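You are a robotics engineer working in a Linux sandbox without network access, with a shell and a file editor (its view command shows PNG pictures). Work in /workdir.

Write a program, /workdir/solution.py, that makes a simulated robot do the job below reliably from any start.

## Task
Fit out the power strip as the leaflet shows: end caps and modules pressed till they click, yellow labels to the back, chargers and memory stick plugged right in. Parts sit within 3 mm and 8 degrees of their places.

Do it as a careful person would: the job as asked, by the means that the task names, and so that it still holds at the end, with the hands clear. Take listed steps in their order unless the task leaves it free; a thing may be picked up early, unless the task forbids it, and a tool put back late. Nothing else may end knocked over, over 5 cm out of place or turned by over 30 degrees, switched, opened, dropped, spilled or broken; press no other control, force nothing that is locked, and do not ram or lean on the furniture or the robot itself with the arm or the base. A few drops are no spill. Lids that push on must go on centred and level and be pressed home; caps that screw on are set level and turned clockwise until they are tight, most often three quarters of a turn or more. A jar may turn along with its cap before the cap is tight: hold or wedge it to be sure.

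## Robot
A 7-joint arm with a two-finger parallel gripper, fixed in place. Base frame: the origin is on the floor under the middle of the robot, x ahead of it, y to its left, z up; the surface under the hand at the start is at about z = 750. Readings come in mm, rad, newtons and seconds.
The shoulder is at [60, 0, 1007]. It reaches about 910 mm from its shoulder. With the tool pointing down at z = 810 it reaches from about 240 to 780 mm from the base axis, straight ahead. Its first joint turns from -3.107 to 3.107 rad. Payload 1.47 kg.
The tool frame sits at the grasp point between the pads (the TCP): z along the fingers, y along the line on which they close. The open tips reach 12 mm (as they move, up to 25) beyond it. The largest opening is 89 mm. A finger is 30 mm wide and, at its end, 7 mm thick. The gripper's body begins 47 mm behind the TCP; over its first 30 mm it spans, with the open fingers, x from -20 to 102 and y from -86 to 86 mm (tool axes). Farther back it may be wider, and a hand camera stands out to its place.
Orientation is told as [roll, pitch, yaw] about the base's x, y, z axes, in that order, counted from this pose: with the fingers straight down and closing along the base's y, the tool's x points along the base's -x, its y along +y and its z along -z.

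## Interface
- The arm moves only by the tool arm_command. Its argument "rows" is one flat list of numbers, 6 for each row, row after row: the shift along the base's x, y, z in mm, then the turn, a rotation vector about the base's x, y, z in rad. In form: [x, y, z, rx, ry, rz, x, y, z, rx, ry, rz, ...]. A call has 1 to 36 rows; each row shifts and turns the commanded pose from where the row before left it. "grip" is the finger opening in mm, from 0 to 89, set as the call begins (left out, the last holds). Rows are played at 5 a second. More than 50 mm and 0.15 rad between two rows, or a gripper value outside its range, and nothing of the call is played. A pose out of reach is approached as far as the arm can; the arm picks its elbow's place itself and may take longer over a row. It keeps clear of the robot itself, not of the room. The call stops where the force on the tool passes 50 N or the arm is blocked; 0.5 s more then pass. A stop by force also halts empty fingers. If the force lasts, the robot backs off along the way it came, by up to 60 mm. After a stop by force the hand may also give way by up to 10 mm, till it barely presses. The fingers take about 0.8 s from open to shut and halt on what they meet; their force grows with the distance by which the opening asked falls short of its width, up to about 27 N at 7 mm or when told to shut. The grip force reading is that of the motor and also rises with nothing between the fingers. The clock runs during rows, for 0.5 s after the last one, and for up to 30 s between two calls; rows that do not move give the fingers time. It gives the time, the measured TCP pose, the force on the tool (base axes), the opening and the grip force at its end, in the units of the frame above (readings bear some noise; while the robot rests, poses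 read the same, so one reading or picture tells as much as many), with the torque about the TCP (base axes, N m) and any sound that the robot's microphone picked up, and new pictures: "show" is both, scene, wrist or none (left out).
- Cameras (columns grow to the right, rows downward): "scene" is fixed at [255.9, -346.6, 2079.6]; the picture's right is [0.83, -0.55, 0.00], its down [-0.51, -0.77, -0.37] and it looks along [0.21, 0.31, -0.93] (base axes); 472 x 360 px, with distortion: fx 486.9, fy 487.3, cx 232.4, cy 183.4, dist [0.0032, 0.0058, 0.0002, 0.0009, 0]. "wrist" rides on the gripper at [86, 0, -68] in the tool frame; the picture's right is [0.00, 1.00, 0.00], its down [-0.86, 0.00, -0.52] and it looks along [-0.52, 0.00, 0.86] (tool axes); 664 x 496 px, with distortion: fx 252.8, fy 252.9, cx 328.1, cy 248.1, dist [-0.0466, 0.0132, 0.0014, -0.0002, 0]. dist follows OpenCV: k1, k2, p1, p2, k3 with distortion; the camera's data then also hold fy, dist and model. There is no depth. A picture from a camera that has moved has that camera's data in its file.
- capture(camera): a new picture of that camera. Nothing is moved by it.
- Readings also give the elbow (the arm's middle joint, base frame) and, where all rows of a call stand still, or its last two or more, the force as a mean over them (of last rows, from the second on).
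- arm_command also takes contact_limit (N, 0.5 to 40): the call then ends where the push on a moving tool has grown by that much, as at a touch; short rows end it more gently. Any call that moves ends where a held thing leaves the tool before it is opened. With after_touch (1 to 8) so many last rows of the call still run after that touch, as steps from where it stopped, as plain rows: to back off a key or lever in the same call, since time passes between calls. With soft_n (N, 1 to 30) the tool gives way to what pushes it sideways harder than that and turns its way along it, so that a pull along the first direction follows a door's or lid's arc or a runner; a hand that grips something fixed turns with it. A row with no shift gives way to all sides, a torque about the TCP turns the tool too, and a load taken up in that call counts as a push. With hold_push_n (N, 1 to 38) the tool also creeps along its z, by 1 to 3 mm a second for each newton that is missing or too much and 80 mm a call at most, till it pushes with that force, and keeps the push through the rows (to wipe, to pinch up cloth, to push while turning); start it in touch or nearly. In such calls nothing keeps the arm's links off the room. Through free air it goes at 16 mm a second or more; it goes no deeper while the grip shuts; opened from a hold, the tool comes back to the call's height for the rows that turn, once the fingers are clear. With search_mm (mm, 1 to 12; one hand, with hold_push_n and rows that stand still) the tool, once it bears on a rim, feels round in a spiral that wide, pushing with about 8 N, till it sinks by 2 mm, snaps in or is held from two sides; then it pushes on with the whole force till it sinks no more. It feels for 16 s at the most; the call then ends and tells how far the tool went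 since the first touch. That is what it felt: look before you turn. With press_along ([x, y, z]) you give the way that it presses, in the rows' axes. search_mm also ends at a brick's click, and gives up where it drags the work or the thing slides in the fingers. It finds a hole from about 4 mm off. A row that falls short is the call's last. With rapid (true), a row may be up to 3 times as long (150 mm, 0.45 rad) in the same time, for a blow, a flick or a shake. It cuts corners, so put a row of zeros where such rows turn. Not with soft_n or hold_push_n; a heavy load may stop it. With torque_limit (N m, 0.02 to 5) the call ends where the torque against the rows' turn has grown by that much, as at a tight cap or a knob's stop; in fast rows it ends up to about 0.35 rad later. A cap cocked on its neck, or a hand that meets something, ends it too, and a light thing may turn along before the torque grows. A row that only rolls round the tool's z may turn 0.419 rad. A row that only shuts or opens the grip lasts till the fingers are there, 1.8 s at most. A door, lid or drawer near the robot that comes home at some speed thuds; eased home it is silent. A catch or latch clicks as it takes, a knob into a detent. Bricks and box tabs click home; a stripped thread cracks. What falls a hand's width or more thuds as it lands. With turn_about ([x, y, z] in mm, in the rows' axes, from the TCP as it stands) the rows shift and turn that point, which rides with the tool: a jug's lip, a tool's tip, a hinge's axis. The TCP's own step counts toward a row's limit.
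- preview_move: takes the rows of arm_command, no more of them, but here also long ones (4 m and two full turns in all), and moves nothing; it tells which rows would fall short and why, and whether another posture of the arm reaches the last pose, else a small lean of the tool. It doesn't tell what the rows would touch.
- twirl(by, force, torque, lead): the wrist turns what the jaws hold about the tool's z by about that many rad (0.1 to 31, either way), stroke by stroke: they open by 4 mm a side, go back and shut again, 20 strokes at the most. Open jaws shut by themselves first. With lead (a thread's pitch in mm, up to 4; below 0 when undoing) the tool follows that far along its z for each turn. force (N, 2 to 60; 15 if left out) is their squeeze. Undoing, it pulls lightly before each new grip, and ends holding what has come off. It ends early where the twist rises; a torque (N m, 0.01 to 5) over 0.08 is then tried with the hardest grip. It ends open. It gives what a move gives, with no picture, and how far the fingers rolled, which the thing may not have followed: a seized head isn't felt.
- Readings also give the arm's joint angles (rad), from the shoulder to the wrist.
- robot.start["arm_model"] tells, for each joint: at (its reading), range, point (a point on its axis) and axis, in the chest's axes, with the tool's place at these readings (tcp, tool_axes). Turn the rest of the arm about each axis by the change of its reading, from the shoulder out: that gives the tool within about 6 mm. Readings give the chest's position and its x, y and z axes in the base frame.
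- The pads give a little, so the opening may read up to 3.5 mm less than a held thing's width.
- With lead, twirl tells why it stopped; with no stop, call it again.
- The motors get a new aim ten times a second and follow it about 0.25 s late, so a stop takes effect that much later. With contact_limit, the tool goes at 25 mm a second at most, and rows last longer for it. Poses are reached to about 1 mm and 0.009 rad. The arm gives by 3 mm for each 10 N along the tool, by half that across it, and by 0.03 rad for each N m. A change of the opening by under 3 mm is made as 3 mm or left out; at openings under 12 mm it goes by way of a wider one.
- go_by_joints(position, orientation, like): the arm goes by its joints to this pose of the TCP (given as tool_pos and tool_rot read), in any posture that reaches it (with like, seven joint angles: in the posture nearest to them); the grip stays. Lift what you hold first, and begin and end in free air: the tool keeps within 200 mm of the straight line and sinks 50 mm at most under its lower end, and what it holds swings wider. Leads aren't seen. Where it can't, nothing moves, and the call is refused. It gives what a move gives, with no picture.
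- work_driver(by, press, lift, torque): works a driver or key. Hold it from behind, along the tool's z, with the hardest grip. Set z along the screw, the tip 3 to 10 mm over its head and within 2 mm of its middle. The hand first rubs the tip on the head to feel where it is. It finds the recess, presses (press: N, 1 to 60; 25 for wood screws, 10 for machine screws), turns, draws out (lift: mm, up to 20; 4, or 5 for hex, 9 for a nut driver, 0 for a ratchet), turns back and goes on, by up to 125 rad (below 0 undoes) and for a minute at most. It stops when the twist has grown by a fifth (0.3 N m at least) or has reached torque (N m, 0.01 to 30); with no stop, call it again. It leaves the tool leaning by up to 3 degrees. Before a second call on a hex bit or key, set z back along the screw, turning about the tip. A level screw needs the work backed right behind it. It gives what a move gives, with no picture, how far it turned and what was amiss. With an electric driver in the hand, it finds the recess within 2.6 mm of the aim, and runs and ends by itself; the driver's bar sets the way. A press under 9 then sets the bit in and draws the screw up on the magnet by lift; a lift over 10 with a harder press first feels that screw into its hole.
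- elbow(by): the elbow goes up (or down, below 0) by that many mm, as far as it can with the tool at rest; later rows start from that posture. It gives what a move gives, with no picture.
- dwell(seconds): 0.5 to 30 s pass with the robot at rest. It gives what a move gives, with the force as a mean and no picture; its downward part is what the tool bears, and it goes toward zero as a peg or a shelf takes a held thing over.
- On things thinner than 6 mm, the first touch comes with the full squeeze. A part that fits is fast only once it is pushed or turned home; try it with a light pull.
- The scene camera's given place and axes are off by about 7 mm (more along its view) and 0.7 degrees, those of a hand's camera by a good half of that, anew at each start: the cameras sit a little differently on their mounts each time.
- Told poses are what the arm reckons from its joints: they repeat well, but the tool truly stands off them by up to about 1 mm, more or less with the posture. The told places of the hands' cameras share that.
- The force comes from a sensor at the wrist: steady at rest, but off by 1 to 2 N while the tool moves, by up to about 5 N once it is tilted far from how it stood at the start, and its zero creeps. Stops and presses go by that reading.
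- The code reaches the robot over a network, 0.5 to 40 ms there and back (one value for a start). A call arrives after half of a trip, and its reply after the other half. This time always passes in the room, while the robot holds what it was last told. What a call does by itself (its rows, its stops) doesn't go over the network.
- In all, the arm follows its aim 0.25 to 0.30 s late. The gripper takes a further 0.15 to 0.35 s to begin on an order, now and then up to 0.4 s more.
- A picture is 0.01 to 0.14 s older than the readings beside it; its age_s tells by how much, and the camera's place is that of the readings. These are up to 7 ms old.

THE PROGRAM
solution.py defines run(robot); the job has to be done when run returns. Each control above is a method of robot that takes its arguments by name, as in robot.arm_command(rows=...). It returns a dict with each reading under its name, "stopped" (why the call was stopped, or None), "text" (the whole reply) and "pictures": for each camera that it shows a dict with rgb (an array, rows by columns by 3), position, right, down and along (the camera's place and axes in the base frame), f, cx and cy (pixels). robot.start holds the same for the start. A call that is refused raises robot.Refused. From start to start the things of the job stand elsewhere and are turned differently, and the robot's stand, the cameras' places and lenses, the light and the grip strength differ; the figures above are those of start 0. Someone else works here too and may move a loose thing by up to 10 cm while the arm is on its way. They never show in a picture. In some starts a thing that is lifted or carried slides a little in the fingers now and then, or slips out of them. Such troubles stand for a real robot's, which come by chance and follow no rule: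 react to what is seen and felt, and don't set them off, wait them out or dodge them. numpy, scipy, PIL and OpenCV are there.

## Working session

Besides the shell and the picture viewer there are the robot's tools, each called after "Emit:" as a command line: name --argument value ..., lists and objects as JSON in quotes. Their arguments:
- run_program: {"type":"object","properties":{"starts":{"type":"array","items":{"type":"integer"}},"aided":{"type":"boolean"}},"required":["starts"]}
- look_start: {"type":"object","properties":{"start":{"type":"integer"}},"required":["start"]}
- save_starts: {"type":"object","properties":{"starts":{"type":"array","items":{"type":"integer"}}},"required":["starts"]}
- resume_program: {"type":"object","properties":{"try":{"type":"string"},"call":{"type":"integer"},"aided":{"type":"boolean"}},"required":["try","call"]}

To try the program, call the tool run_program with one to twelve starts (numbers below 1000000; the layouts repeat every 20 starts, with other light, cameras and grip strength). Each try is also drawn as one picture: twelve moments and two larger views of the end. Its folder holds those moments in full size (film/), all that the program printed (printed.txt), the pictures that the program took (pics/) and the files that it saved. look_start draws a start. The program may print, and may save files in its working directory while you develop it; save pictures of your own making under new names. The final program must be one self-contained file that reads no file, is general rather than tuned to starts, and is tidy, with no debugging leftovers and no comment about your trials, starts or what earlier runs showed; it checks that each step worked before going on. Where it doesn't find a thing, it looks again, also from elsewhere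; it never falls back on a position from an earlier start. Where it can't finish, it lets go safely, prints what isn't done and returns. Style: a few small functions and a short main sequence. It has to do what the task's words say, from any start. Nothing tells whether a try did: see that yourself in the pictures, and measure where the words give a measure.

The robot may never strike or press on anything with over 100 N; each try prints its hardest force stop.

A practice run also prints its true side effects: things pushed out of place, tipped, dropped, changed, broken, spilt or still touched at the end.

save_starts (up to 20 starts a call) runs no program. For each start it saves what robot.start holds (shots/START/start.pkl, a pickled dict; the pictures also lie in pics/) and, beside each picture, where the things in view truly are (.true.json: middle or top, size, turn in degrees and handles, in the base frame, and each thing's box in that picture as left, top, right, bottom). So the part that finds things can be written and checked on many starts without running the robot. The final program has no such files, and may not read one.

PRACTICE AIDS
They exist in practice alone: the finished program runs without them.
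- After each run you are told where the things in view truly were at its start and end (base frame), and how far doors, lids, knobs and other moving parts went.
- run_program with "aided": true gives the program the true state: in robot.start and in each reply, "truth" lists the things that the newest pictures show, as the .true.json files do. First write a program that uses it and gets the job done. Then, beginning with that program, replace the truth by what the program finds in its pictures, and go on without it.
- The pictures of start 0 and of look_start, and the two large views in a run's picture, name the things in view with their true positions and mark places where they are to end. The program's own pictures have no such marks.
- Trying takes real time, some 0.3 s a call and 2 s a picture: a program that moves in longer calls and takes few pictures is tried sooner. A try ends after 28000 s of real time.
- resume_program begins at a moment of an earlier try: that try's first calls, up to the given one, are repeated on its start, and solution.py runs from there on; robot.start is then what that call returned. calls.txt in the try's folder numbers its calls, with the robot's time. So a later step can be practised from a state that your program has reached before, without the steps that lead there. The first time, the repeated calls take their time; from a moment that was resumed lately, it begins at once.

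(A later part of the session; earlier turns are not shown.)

Emit:
run_program --starts '[13]' --aided true

```text
start 13: the program ran to its end; ended at 75 s after 57 calls; force stops 0; side effects: none; picture: runs/004_start13/film.png
truly, at the start (base frame, mm): power strip middle [570.0, 10.0, 771.0], turned -90.0 degrees; end cap middle [508.0, -278.0, 776.0], turned -85.0 degrees; end cap middle [526.0, -361.0, 776.0], turned -68.0 degrees; switch module middle [635.0, 315.0, 773.0], turned -86.0 degrees; white socket module middle [635.0, 237.0, 773.0], turned -96.0 degrees; orange socket module middle [635.0, 393.0, 773.0], turned -81.0 degrees; usb module middle [550.0, 285.0, 773.0], turned -93.0 degrees; network module middle [550.0, 395.0, 773.0], turned -85.0 degrees; video module middle [550.0, 232.0, 773.0], turned -98.0 degrees; blank module middle [550.0, 340.0, 773.0], turned -88.0 degrees; white charger middle [605.0, -313.0, 791.0], turned -78.0 degrees; black charger middle [589.0, -245.0, 791.0], turned -78.0 degrees; memory stick middle [620.0, -383.0, 791.0], turned -78.0 degrees; parts tray middle [615.0, 315.0, 755.0], turned -90.0 degrees
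truly, at the end (base frame, mm): power strip middle [570.0, 10.0, 771.0], turned -90.0 degrees; end cap middle [508.0, -278.0, 776.0], turned -85.0 degrees; end cap middle [526.0, -361.0, 776.0], turned -68.0 degrees; switch module middle [635.0, 315.0, 773.0], turned -86.0 degrees; white socket module middle [635.0, 237.0, 773.0], turned -96.0 degrees; orange socket module middle [635.0, 393.0, 773.0], turned -81.0 degrees; usb module middle [550.0, 285.0, 773.0], turned -93.0 degrees; network module middle [550.0, 395.0, 773.0], turned -85.0 degrees; video module middle [550.0, 232.0, 773.0], turned -98.0 degrees; blank module middle [550.0, 340.0, 773.0], turned -88.0 degrees; white charger middle [605.0, -313.0, 791.0], turned -78.0 degrees; black charger middle [589.0, -245.0, 791.0], turned -78.0 degrees; memory stick middle [620.0, -383.0, 791.0], turned -78.0 degrees; parts tray middle [615.0, 315.0, 755.0], turned -90.0 degrees
truly, parts that move: spray trigger turns from 0 (shut) to 19 (open) degrees: -0 at the start, -0 to -0 on the way, -0 at the end
71 err [ 0.2 -0.1 -0.3] [-0.005, -0.005, 1.575] None [-0.023, 0.271, -0.164, 1.997, 0.065, 0.874, 1.346]
go [570. -90. 870.] 1.571 err [ 0.3  0.  -0.3] [0.0, 0.005, 1.565] None [-0.016, 0.274, -0.168, 1.991, 0.051, 0.88, 1.367]
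0.3 [0. 0. 0.] [0.0, 0.005, 1.565]
0.3 [0. 0. 0.] [0.0, 0.005, 1.565]
0.3 [0. 0. 0.] [0.0, 0.005, 1.565]
-0.3 [0. 0. 0.] [0.0, 0.005, 1.565]
-0.3 [0. 0. 0.] [0.0, 0.005, 1.565]
-0.3 [0. 0. 0.] [0.0, 0.005, 1.565]
1 [ 1.   0.4 -0.1] [0.0, 0.005, 1.565]
-1 [-1.  -0.5  0.2] [0.0, 0.005, 1.565]
go [ 430.    0. 1000.] 1.571 err [-0.9  0.4 -0.2] [0.003, 0.002, 1.572] None [0.035, -0.356, -0.03, 2.3, -0.012, 1.201, 1.581]
go [ 430. -250.  950.] 4.712 err [-1.  -0.6 -0.3] [-0.002, -0.002, -1.569] None [0.202, -0.08, -0.782, 2.157, -0.068, 1.044, -2.115]
go [ 508.  -320.9  829.1] 4.712 err [ 0.5  -0.13 -0.99] [-0.004, 0.497, -1.574] None [-0.339, 0.801, -0.618, 1.421, 0.731, 1.518, -2.683]
go [ 605.  -355.9  859.1] 4.712 err [-8.1   3.07 -1.99] [0.002, 0.501, -1.571] None [-0.639, 1.274, -0.489, 0.394, 0.819, 1.878, -2.346]
go [ 430. -250.  950.] 4.712 err [-0.2  0.9 -0.2] [0.0, 0.002, -1.566] None [0.428, -0.108, -0.995, 2.157, -0.105, 1.047, -2.087]
go [ 450.  -207.   826.2] 4.712 err [-0.8  -0.28  0.22] [0.004, -0.445, -1.571] None [0.457, 0.124, -0.827, 2.456, -0.672, 0.536, -1.358]
go [ 482.9 -286.6  826.2] 5.341 err [ 0.6  -0.62  0.52] [-0.003, -0.455, -0.946] None [-0.047, 0.232, -0.559, 2.424, -0.435, 0.105, -2.339]
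go [ 430. -250.  950.] 4.712 err [-0.6  0.5  0.1] [0.002, -0.002, -1.569] None [-0.073, -0.07, -0.51, 2.161, -0.04, 1.038, -2.135]
go [430.  50. 950.] 1.571 err [ 0.  -0.5 -0.8] [0.0, 0.005, 1.573] None [-0.148, -0.314, 0.265, 2.403, 0.087, 1.045, 1.63]
go [473.8 184.  822.4] 1.257 err [-0.1  -0.62  0.06] [0.003, -0.608, 1.252] None [0.017, 0.103, 0.286, 2.482, 1.213, 0.49, 1.107]
go [452.3 312.  822.4] 0.848 err [ 0.17  0.66 -0.24] [-0.003, -0.591, 0.848] None [0.36, 0.274, 0.466, 2.271, 1.939, -0.091, 1.103]
go [430. 250. 950.] 1.571 err [-0.2 -1.3  0.5] [0.002, -0.007, 1.568] None [0.653, -0.063, -0.063, 2.161, 0.003, 1.04, 2.162]
go [550.  302.9 824.1] 1.571 err [-0.2   0.13 -0.69] [0.007, 0.503, 1.576] None [0.801, 0.784, -0.145, 1.342, -0.284, 1.361, 2.356]
go [635.  357.9 824.1] 1.571 err [-23.4  -14.57   0.31] [-0.002, 0.498, 1.571] None [0.74, 1.316, -0.188, 0.386, -0.206, 1.754, 2.227]
go [430. 250. 950.] 1.571 err [-0.2 -0.5 -0.6] [-0.006, 0.002, 1.567] None [0.836, -0.061, -0.236, 2.162, -0.021, 1.037, 2.185]
```

```bash
cd /workdir; head -40 runs/004_start13/printed.txt; cat > show.py <<'E'
import pickle,cv2,numpy as np,sys
def show(run,names,out,scale=1.5,gamma=0.6,cols=2,crop=None):
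    ims=[]
    for n in names:
        d=pickle.load(open(f'{run}/{n}.pkl','rb'))
        im=d['pictures']['wrist']['rgb'][:,:,::-1]
        if crop: im=im[crop[1]:crop[3],crop[0]:crop[2]]
        im=(255*(im[::-1,::-1]/255.)**gamma).astype(np.uint8)
        im=cv2.resize(im,None,fx=scale,fy=scale,interpolation=cv2.INTER_CUBIC)
        cv2.putText(im,n,(5,20),0,0.7,(0,255,255),2); ims.append(im)
    while len(ims)%cols: ims.append(ims[0]*0)
    cv2.imwrite(out,np.vstack([np.hstack(ims[i:i+cols]) for i in range(0,len(ims),cols)]))
if __name__=='__main__':
    show(sys.argv[1],sys.argv[2].split(','),sys.argv[3],*[eval(x) for x in sys.argv[4:]])
E
python3 show.py runs/004_start13 s4,s5,s6,s7 v/t1.png; python3 show.py runs/004_start13 e0,e1,e2,e3 v/t2.png; python3 show.py runs/004_start13 m0,m1,m2,m3 v/t3.png
```

```text
time_s: 3.3
tool_pos: [429.8, -0.2, 1029.8]
tool_rot: [-0.004, 0.002, -3.142]
wrist_force: [-0.1, 0.1, 0.2]
moment: [-0.02, -0.01, -0.01]
opening: 88.8
grip_force: 0.0
joint angles: [0.035, -0.37, -0.033, 2.227, -0.009, 1.281, 0.007]
elbow: [2.9, -4.2, 1299.0]
chest position: [-0.0, 0.1, 1006.9]
chest axes: [[1.0, 0.0, 0.0], [0.0, 1.0, 0.0], [0.0, 0.0, 1.0]]
go [507.9  10.  909.6] 3.142 err [-0.04  0.2   0.18] [0.002, 0.295, 3.142] None [0.038, -0.169, -0.012, 2.503, -0.024, 0.511, 0.045]
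go [570.   52.9 849.1] 1.571 err [ 0.2   0.93 -0.29] [0.002, 0.506, 1.569] None [0.099, 0.408, 0.216, 1.894, -0.641, 1.114, 2.246]
go [527.1  10.  849.1] 3.142 err [ 0.47  0.1  -0.29] [0.005, 0.494, -3.142] None [-0.298, 0.021, 0.269, 2.639, -0.293, -0.012, 0.265]
go [570.  -32.9 849.1] 4.712 err [-1.    0.07 -0.09] [0.0, 0.504, -1.571] None [-0.784, 0.436, 0.592, 1.96, 0.311, 0.955, -1.993]
go [570.   67.1 824.1] 4.712 err [-0.1  -0.13 -0.29] [-0.004, 0.499, -1.569] None [-0.635, 0.457, 0.641, 2.051, 0.335, 0.773, -1.864]
go [ 570.  -132.9  824.1] 4.712 err [-0.2  -0.13  0.11] [-0.002, 0.499, -1.569] None [-0.852, 0.572, 0.494, 1.798, 0.227, 1.044, -2.108]
go [570. 114. 832.] 4.712 err [-0.2  1.   0.5] [0.003, -0.002, -1.572] None [-0.195, 0.379, 0.445, 2.004, -0.227, 0.803, -1.189]
go [594. 110. 832.] 3.142 err [ 0.1 -0.2  0.4] [-0.002, 0.002, 3.14] None [0.049, 0.414, 0.168, 1.908, -0.091, 0.824, 0.267]
go [594. -90. 832.] 3.142 err [-0.3 -0.6 -0.4] [-0.002, 0.002, 3.14] None [-0.234, 0.401, 0.072, 1.925, -0.035, 0.815, -0.143]
go [570. -94. 872.] 1.571 err [ 0.  -0.2  0.6] [0.004, -0.004, 1.574] None [-0.026, 0.274, -0.168, 1.981, 0.061, 0.895, 1.342]
go [570. -90. 870.] 1.571 err [-0.1  0.1 -0.5] [0.0, 0.006, 1.574] None [-0.016, 0.274, -0.166, 1.993, 0.051, 0.88, 1.36]
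go [570. -90. 870.] 1.571 err [ 0.2 -0.2  0.7] [0.003, -0.003, 1.566] None [-0.019, 0.276, -0.166, 1.986, 0.061, 0.888, 1.358]
go [570. -90. 870.] 1.571 err [ 0.2 -0.1 -0.3] [-0.005, -0.005, 1.575] None [-0.023, 0.271, -0.164, 1.997, 0.065, 0.874, 1.346]
go [570. -90. 870.] 1.571 err [ 0.3  0.  -0.3] [0.0, 0.005, 1.565] None [-0.016, 0.274, -0.168, 1.991, 0.051, 0.88, 1.367]
0.3 [0. 0. 0.] [0.0, 0.005, 1.565]
0.3 [0. 0. 0.] [0.0, 0.005, 1.565]
0.3 [0. 0. 0.] [0.0, 0.005, 1.565]
-0.3 [0. 0. 0.] [0.0, 0.005, 1.565]
-0.3 [0. 0. 0.] [0.0, 0.005, 1.565]
-0.3 [0. 0. 0.] [0.0, 0.005, 1.565]
1 [ 1.   0.4 -0.1] [0.0, 0.005, 1.565]
-1 [-1.  -0.5  0.2] [0.0, 0.005, 1.565]
go [ 430.    0. 1000.] 1.571 err [-0.9  0.4 -0.2] [0.003, 0.002, 1.572] None [0.035, -0.356, -0.03, 2.3, -0.012, 1.201, 1.581]
go [ 430. -250.  950.] 4.712 err [-1.  -0.6 -0.3] [-0.002, -0.002, -1.569] None [0.202, -0.08, -0.782, 2.157, -0.068, 1.044, -2.115]
go [ 508.  -320.9  829.1] 4.712 err [ 0.5  -0.13 -0.99] [-0.004, 0.497, -1.574] None [-0.339, 0.801, -0.618, 1.421, 0.731, 1.518, -2.683]
go [ 605.  -355.9  859.1] 4.712 err [-8.1   3.07 -1.99] [0.002, 0.501, -1.571] None [-0.639, 1.274, -0.489, 0.394, 0.819, 1.878, -2.346]
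go [ 430. -250.  950.] 4.712 err [-0.2  0.9 -0.2] [0.0, 0.002, -1.566] None [0.428, -0.108, -0.995, 2.157, -0.105, 1.047, -2.087]
go [ 450.  -207.   826.2] 4.712 err [-0.8  -0.28  0.22] [0.004, -0.445, -1.571] None [0.457, 0.124, -0.827, 2.456, -0.672, 0.536, -1.358]
go [ 482.9 -286.6  826.2] 5.341 err [ 0.6  -0.62  0.52] [-0.003, -0.455, -0.946] None [-0.047, 0.232, -0.559, 2.424, -0.435, 0.105, -2.339]
```

View /workdir/v/t1.png

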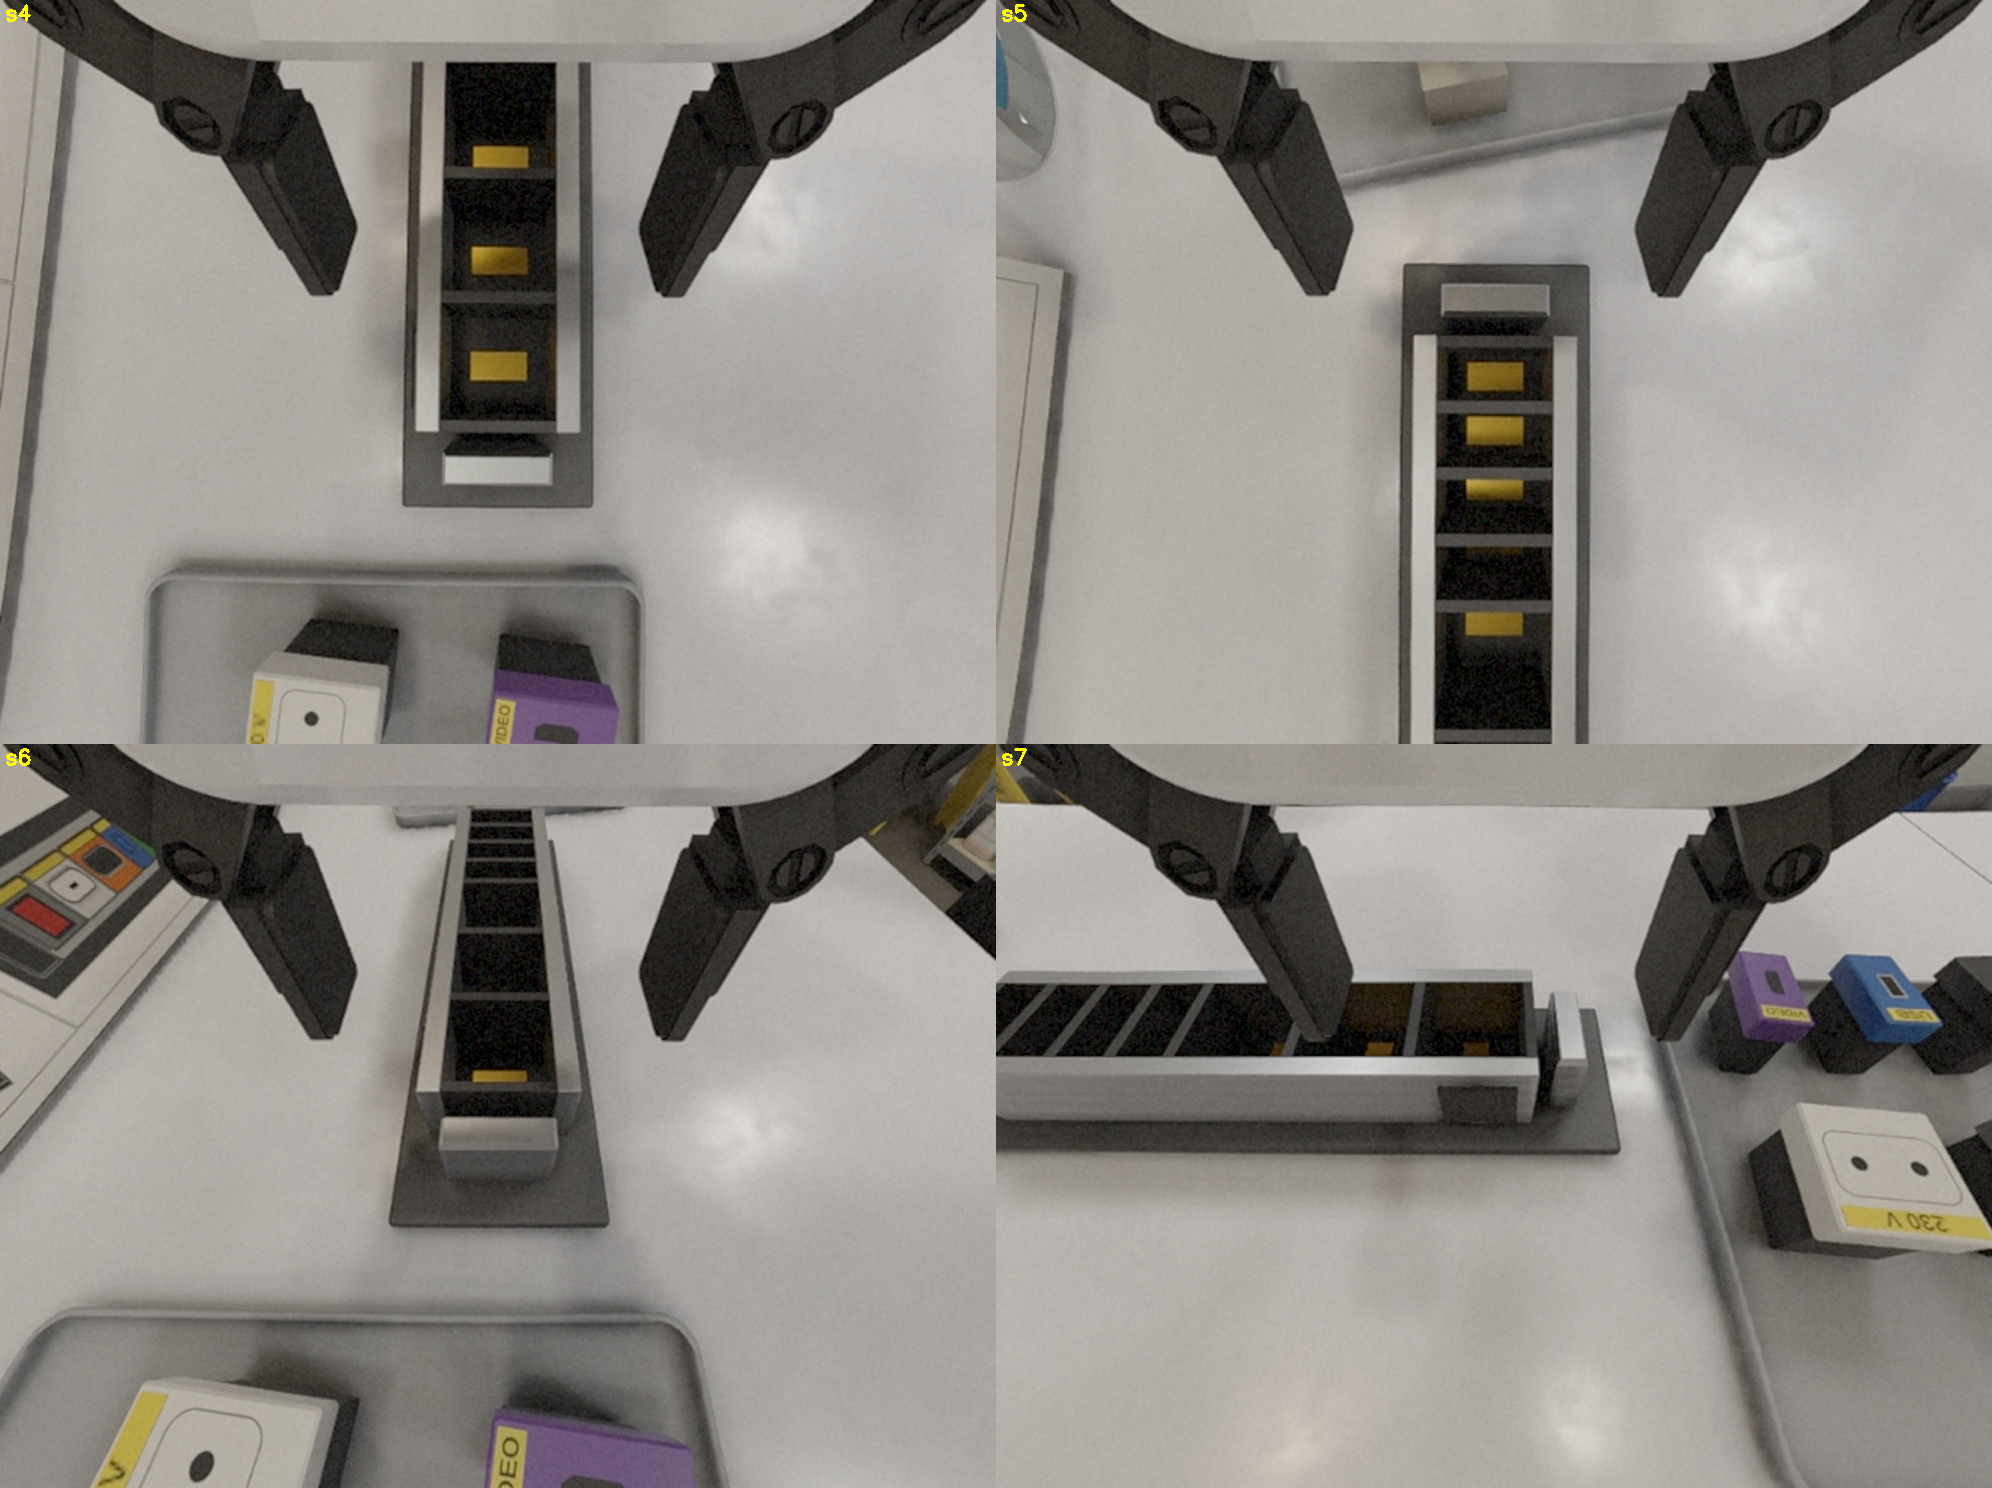

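View /workdir/v/t2.png

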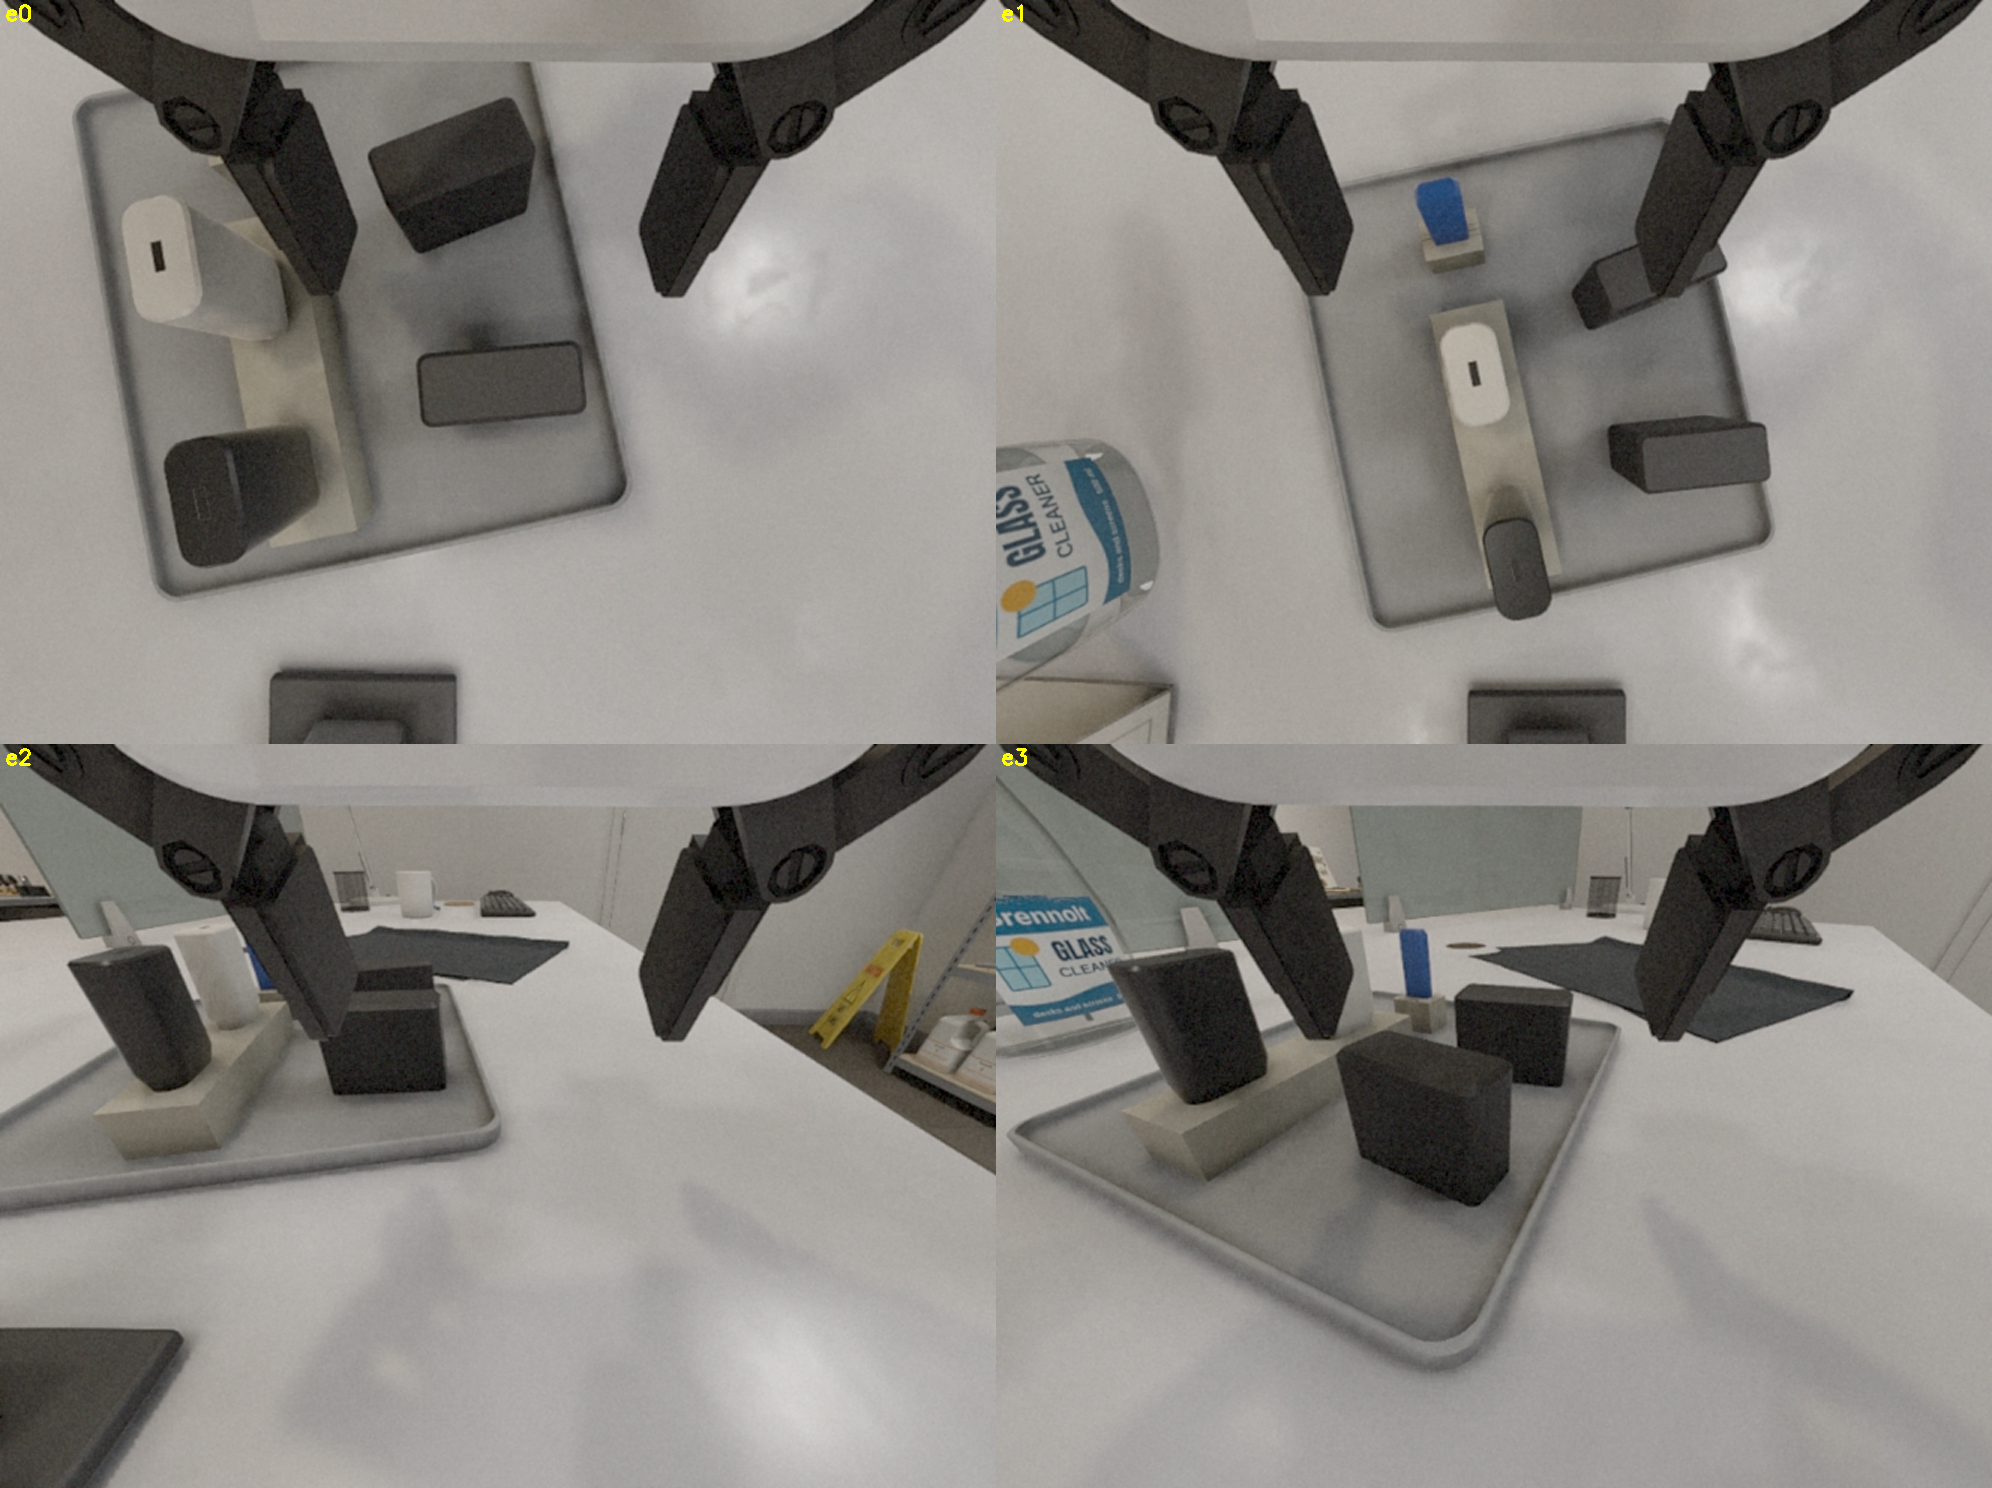

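View /workdir/v/t3.png

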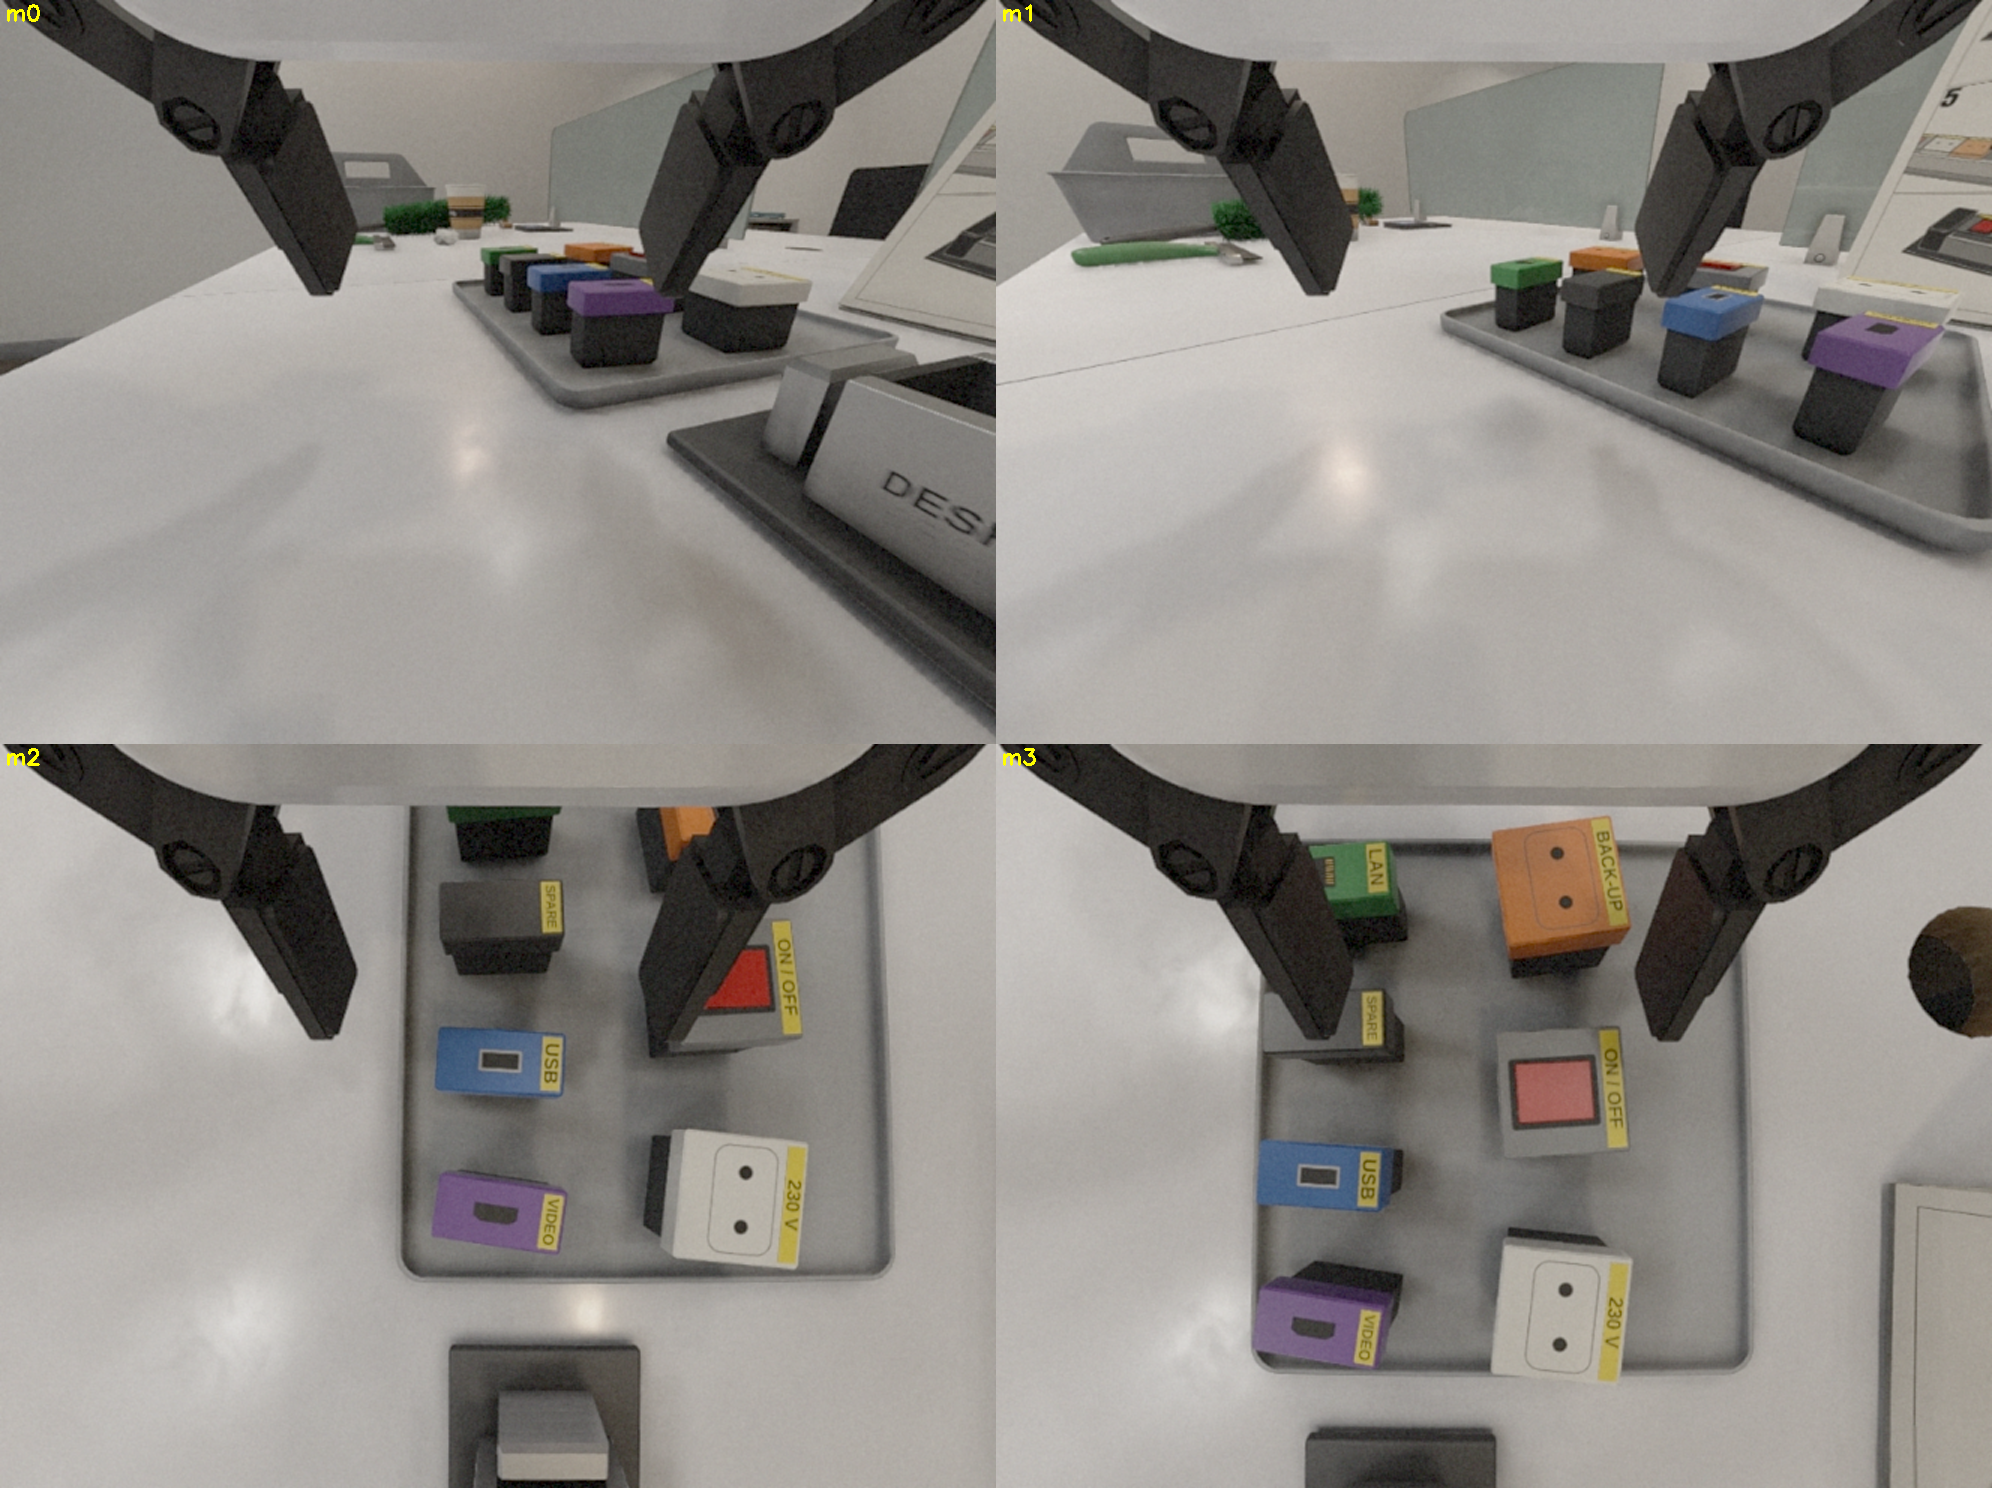

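```bash
cd /workdir; cat > geo.py <<'E'
import numpy as np, cv2, pickle
from scipy.spatial.transform import Rotation as Rot
from scipy.optimize import least_squares
from scipy.ndimage import map_coordinates, gaussian_filter
np.set_printoptions(suppress=True,precision=2,linewidth=160)
class View:
    def __init__(s,pic,cal=np.zeros(6)):
        s.pic=pic; s.rgb=pic['rgb']; s.set(cal)
        s.img=cv2.GaussianBlur(np.sqrt(s.rgb.astype(np.float32))*16,(0,0),0.7)
    def set(s,cal):
        p=s.pic; A=np.array([p['right'],p['down'],p['along']],float).T
        u,_,v=np.linalg.svd(A); A=u@v
        s.c=np.array(p['position'])+A@cal[:3]; s.A=A@Rot.from_rotvec(cal[3:]).as_matrix()
    def proj(s,P):
        q=(P-s.c)@s.A; p=s.pic; x=q[...,0]/q[...,2]; y=q[...,1]/q[...,2]
        k1,k2,p1,p2,k3=p['dist']; r=x*x+y*y; g=1+r*(k1+r*(k2+r*k3))
        return np.stack([p['f']*(x*g+2*p1*x*y+p2*(r+2*x*x))+p['cx'],p['fy']*(y*g+p1*(r+2*y*y)+2*p2*x*y)+p['cy']],-1)
    def rect(s,T,xr,yr,z,k=5):
        X,Y=np.meshgrid(np.arange(xr[0],xr[1],1/k),np.arange(yr[1],yr[0],-1/k))
        P=np.stack([X,Y,X*0+z],-1)@T[:3,:3].T+T[:3,3]
        uv=s.proj(P).astype(np.float32)
        return cv2.remap(s.rgb,uv[...,0],uv[...,1],cv2.INTER_CUBIC)
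def pose(x,y,z,yaw):
    T=np.eye(4); T[:3,:3]=Rot.from_rotvec([0,0,yaw]).as_matrix(); T[:3,3]=x,y,z; return T
def load(run,n,cal=np.zeros(6)):
    return View(pickle.load(open(f'{run}/{n}.pkl','rb'))['pictures']['wrist'],cal)
def grid(im,xr,yr,k,step=10,gamma=0.6):
    im=np.ascontiguousarray((255*(im[:,:,::-1]/255.)**gamma).astype(np.uint8))
    for x in range(int(np.ceil(xr[0]/step))*step,xr[1],step):
        u=int((x-xr[0])*k); cv2.line(im,(u,0),(u,8),(0,0,255)); cv2.putText(im,str(x),(u-10,20),0,0.35,(0,0,255))
    for y in range(int(np.ceil(yr[0]/step))*step,yr[1],step):
        v=int((yr[1]-y)*k); cv2.line(im,(0,v),(8,v),(0,0,255)); cv2.putText(im,str(y),(10,v+4),0,0.35,(0,0,255))
    return im
E
python3 -c "
from geo import *
T=pose(570,10,750,-np.pi/2)
xr=(-165,165);yr=(-48,48)
cv2.imwrite('v/t1.png',np.vstack([grid(load('runs/004_start13',n).rect(T,xr,yr,42),xr,yr,5) for n in ['s1','s2','s3']]))
"
```

```text
(no output)
```

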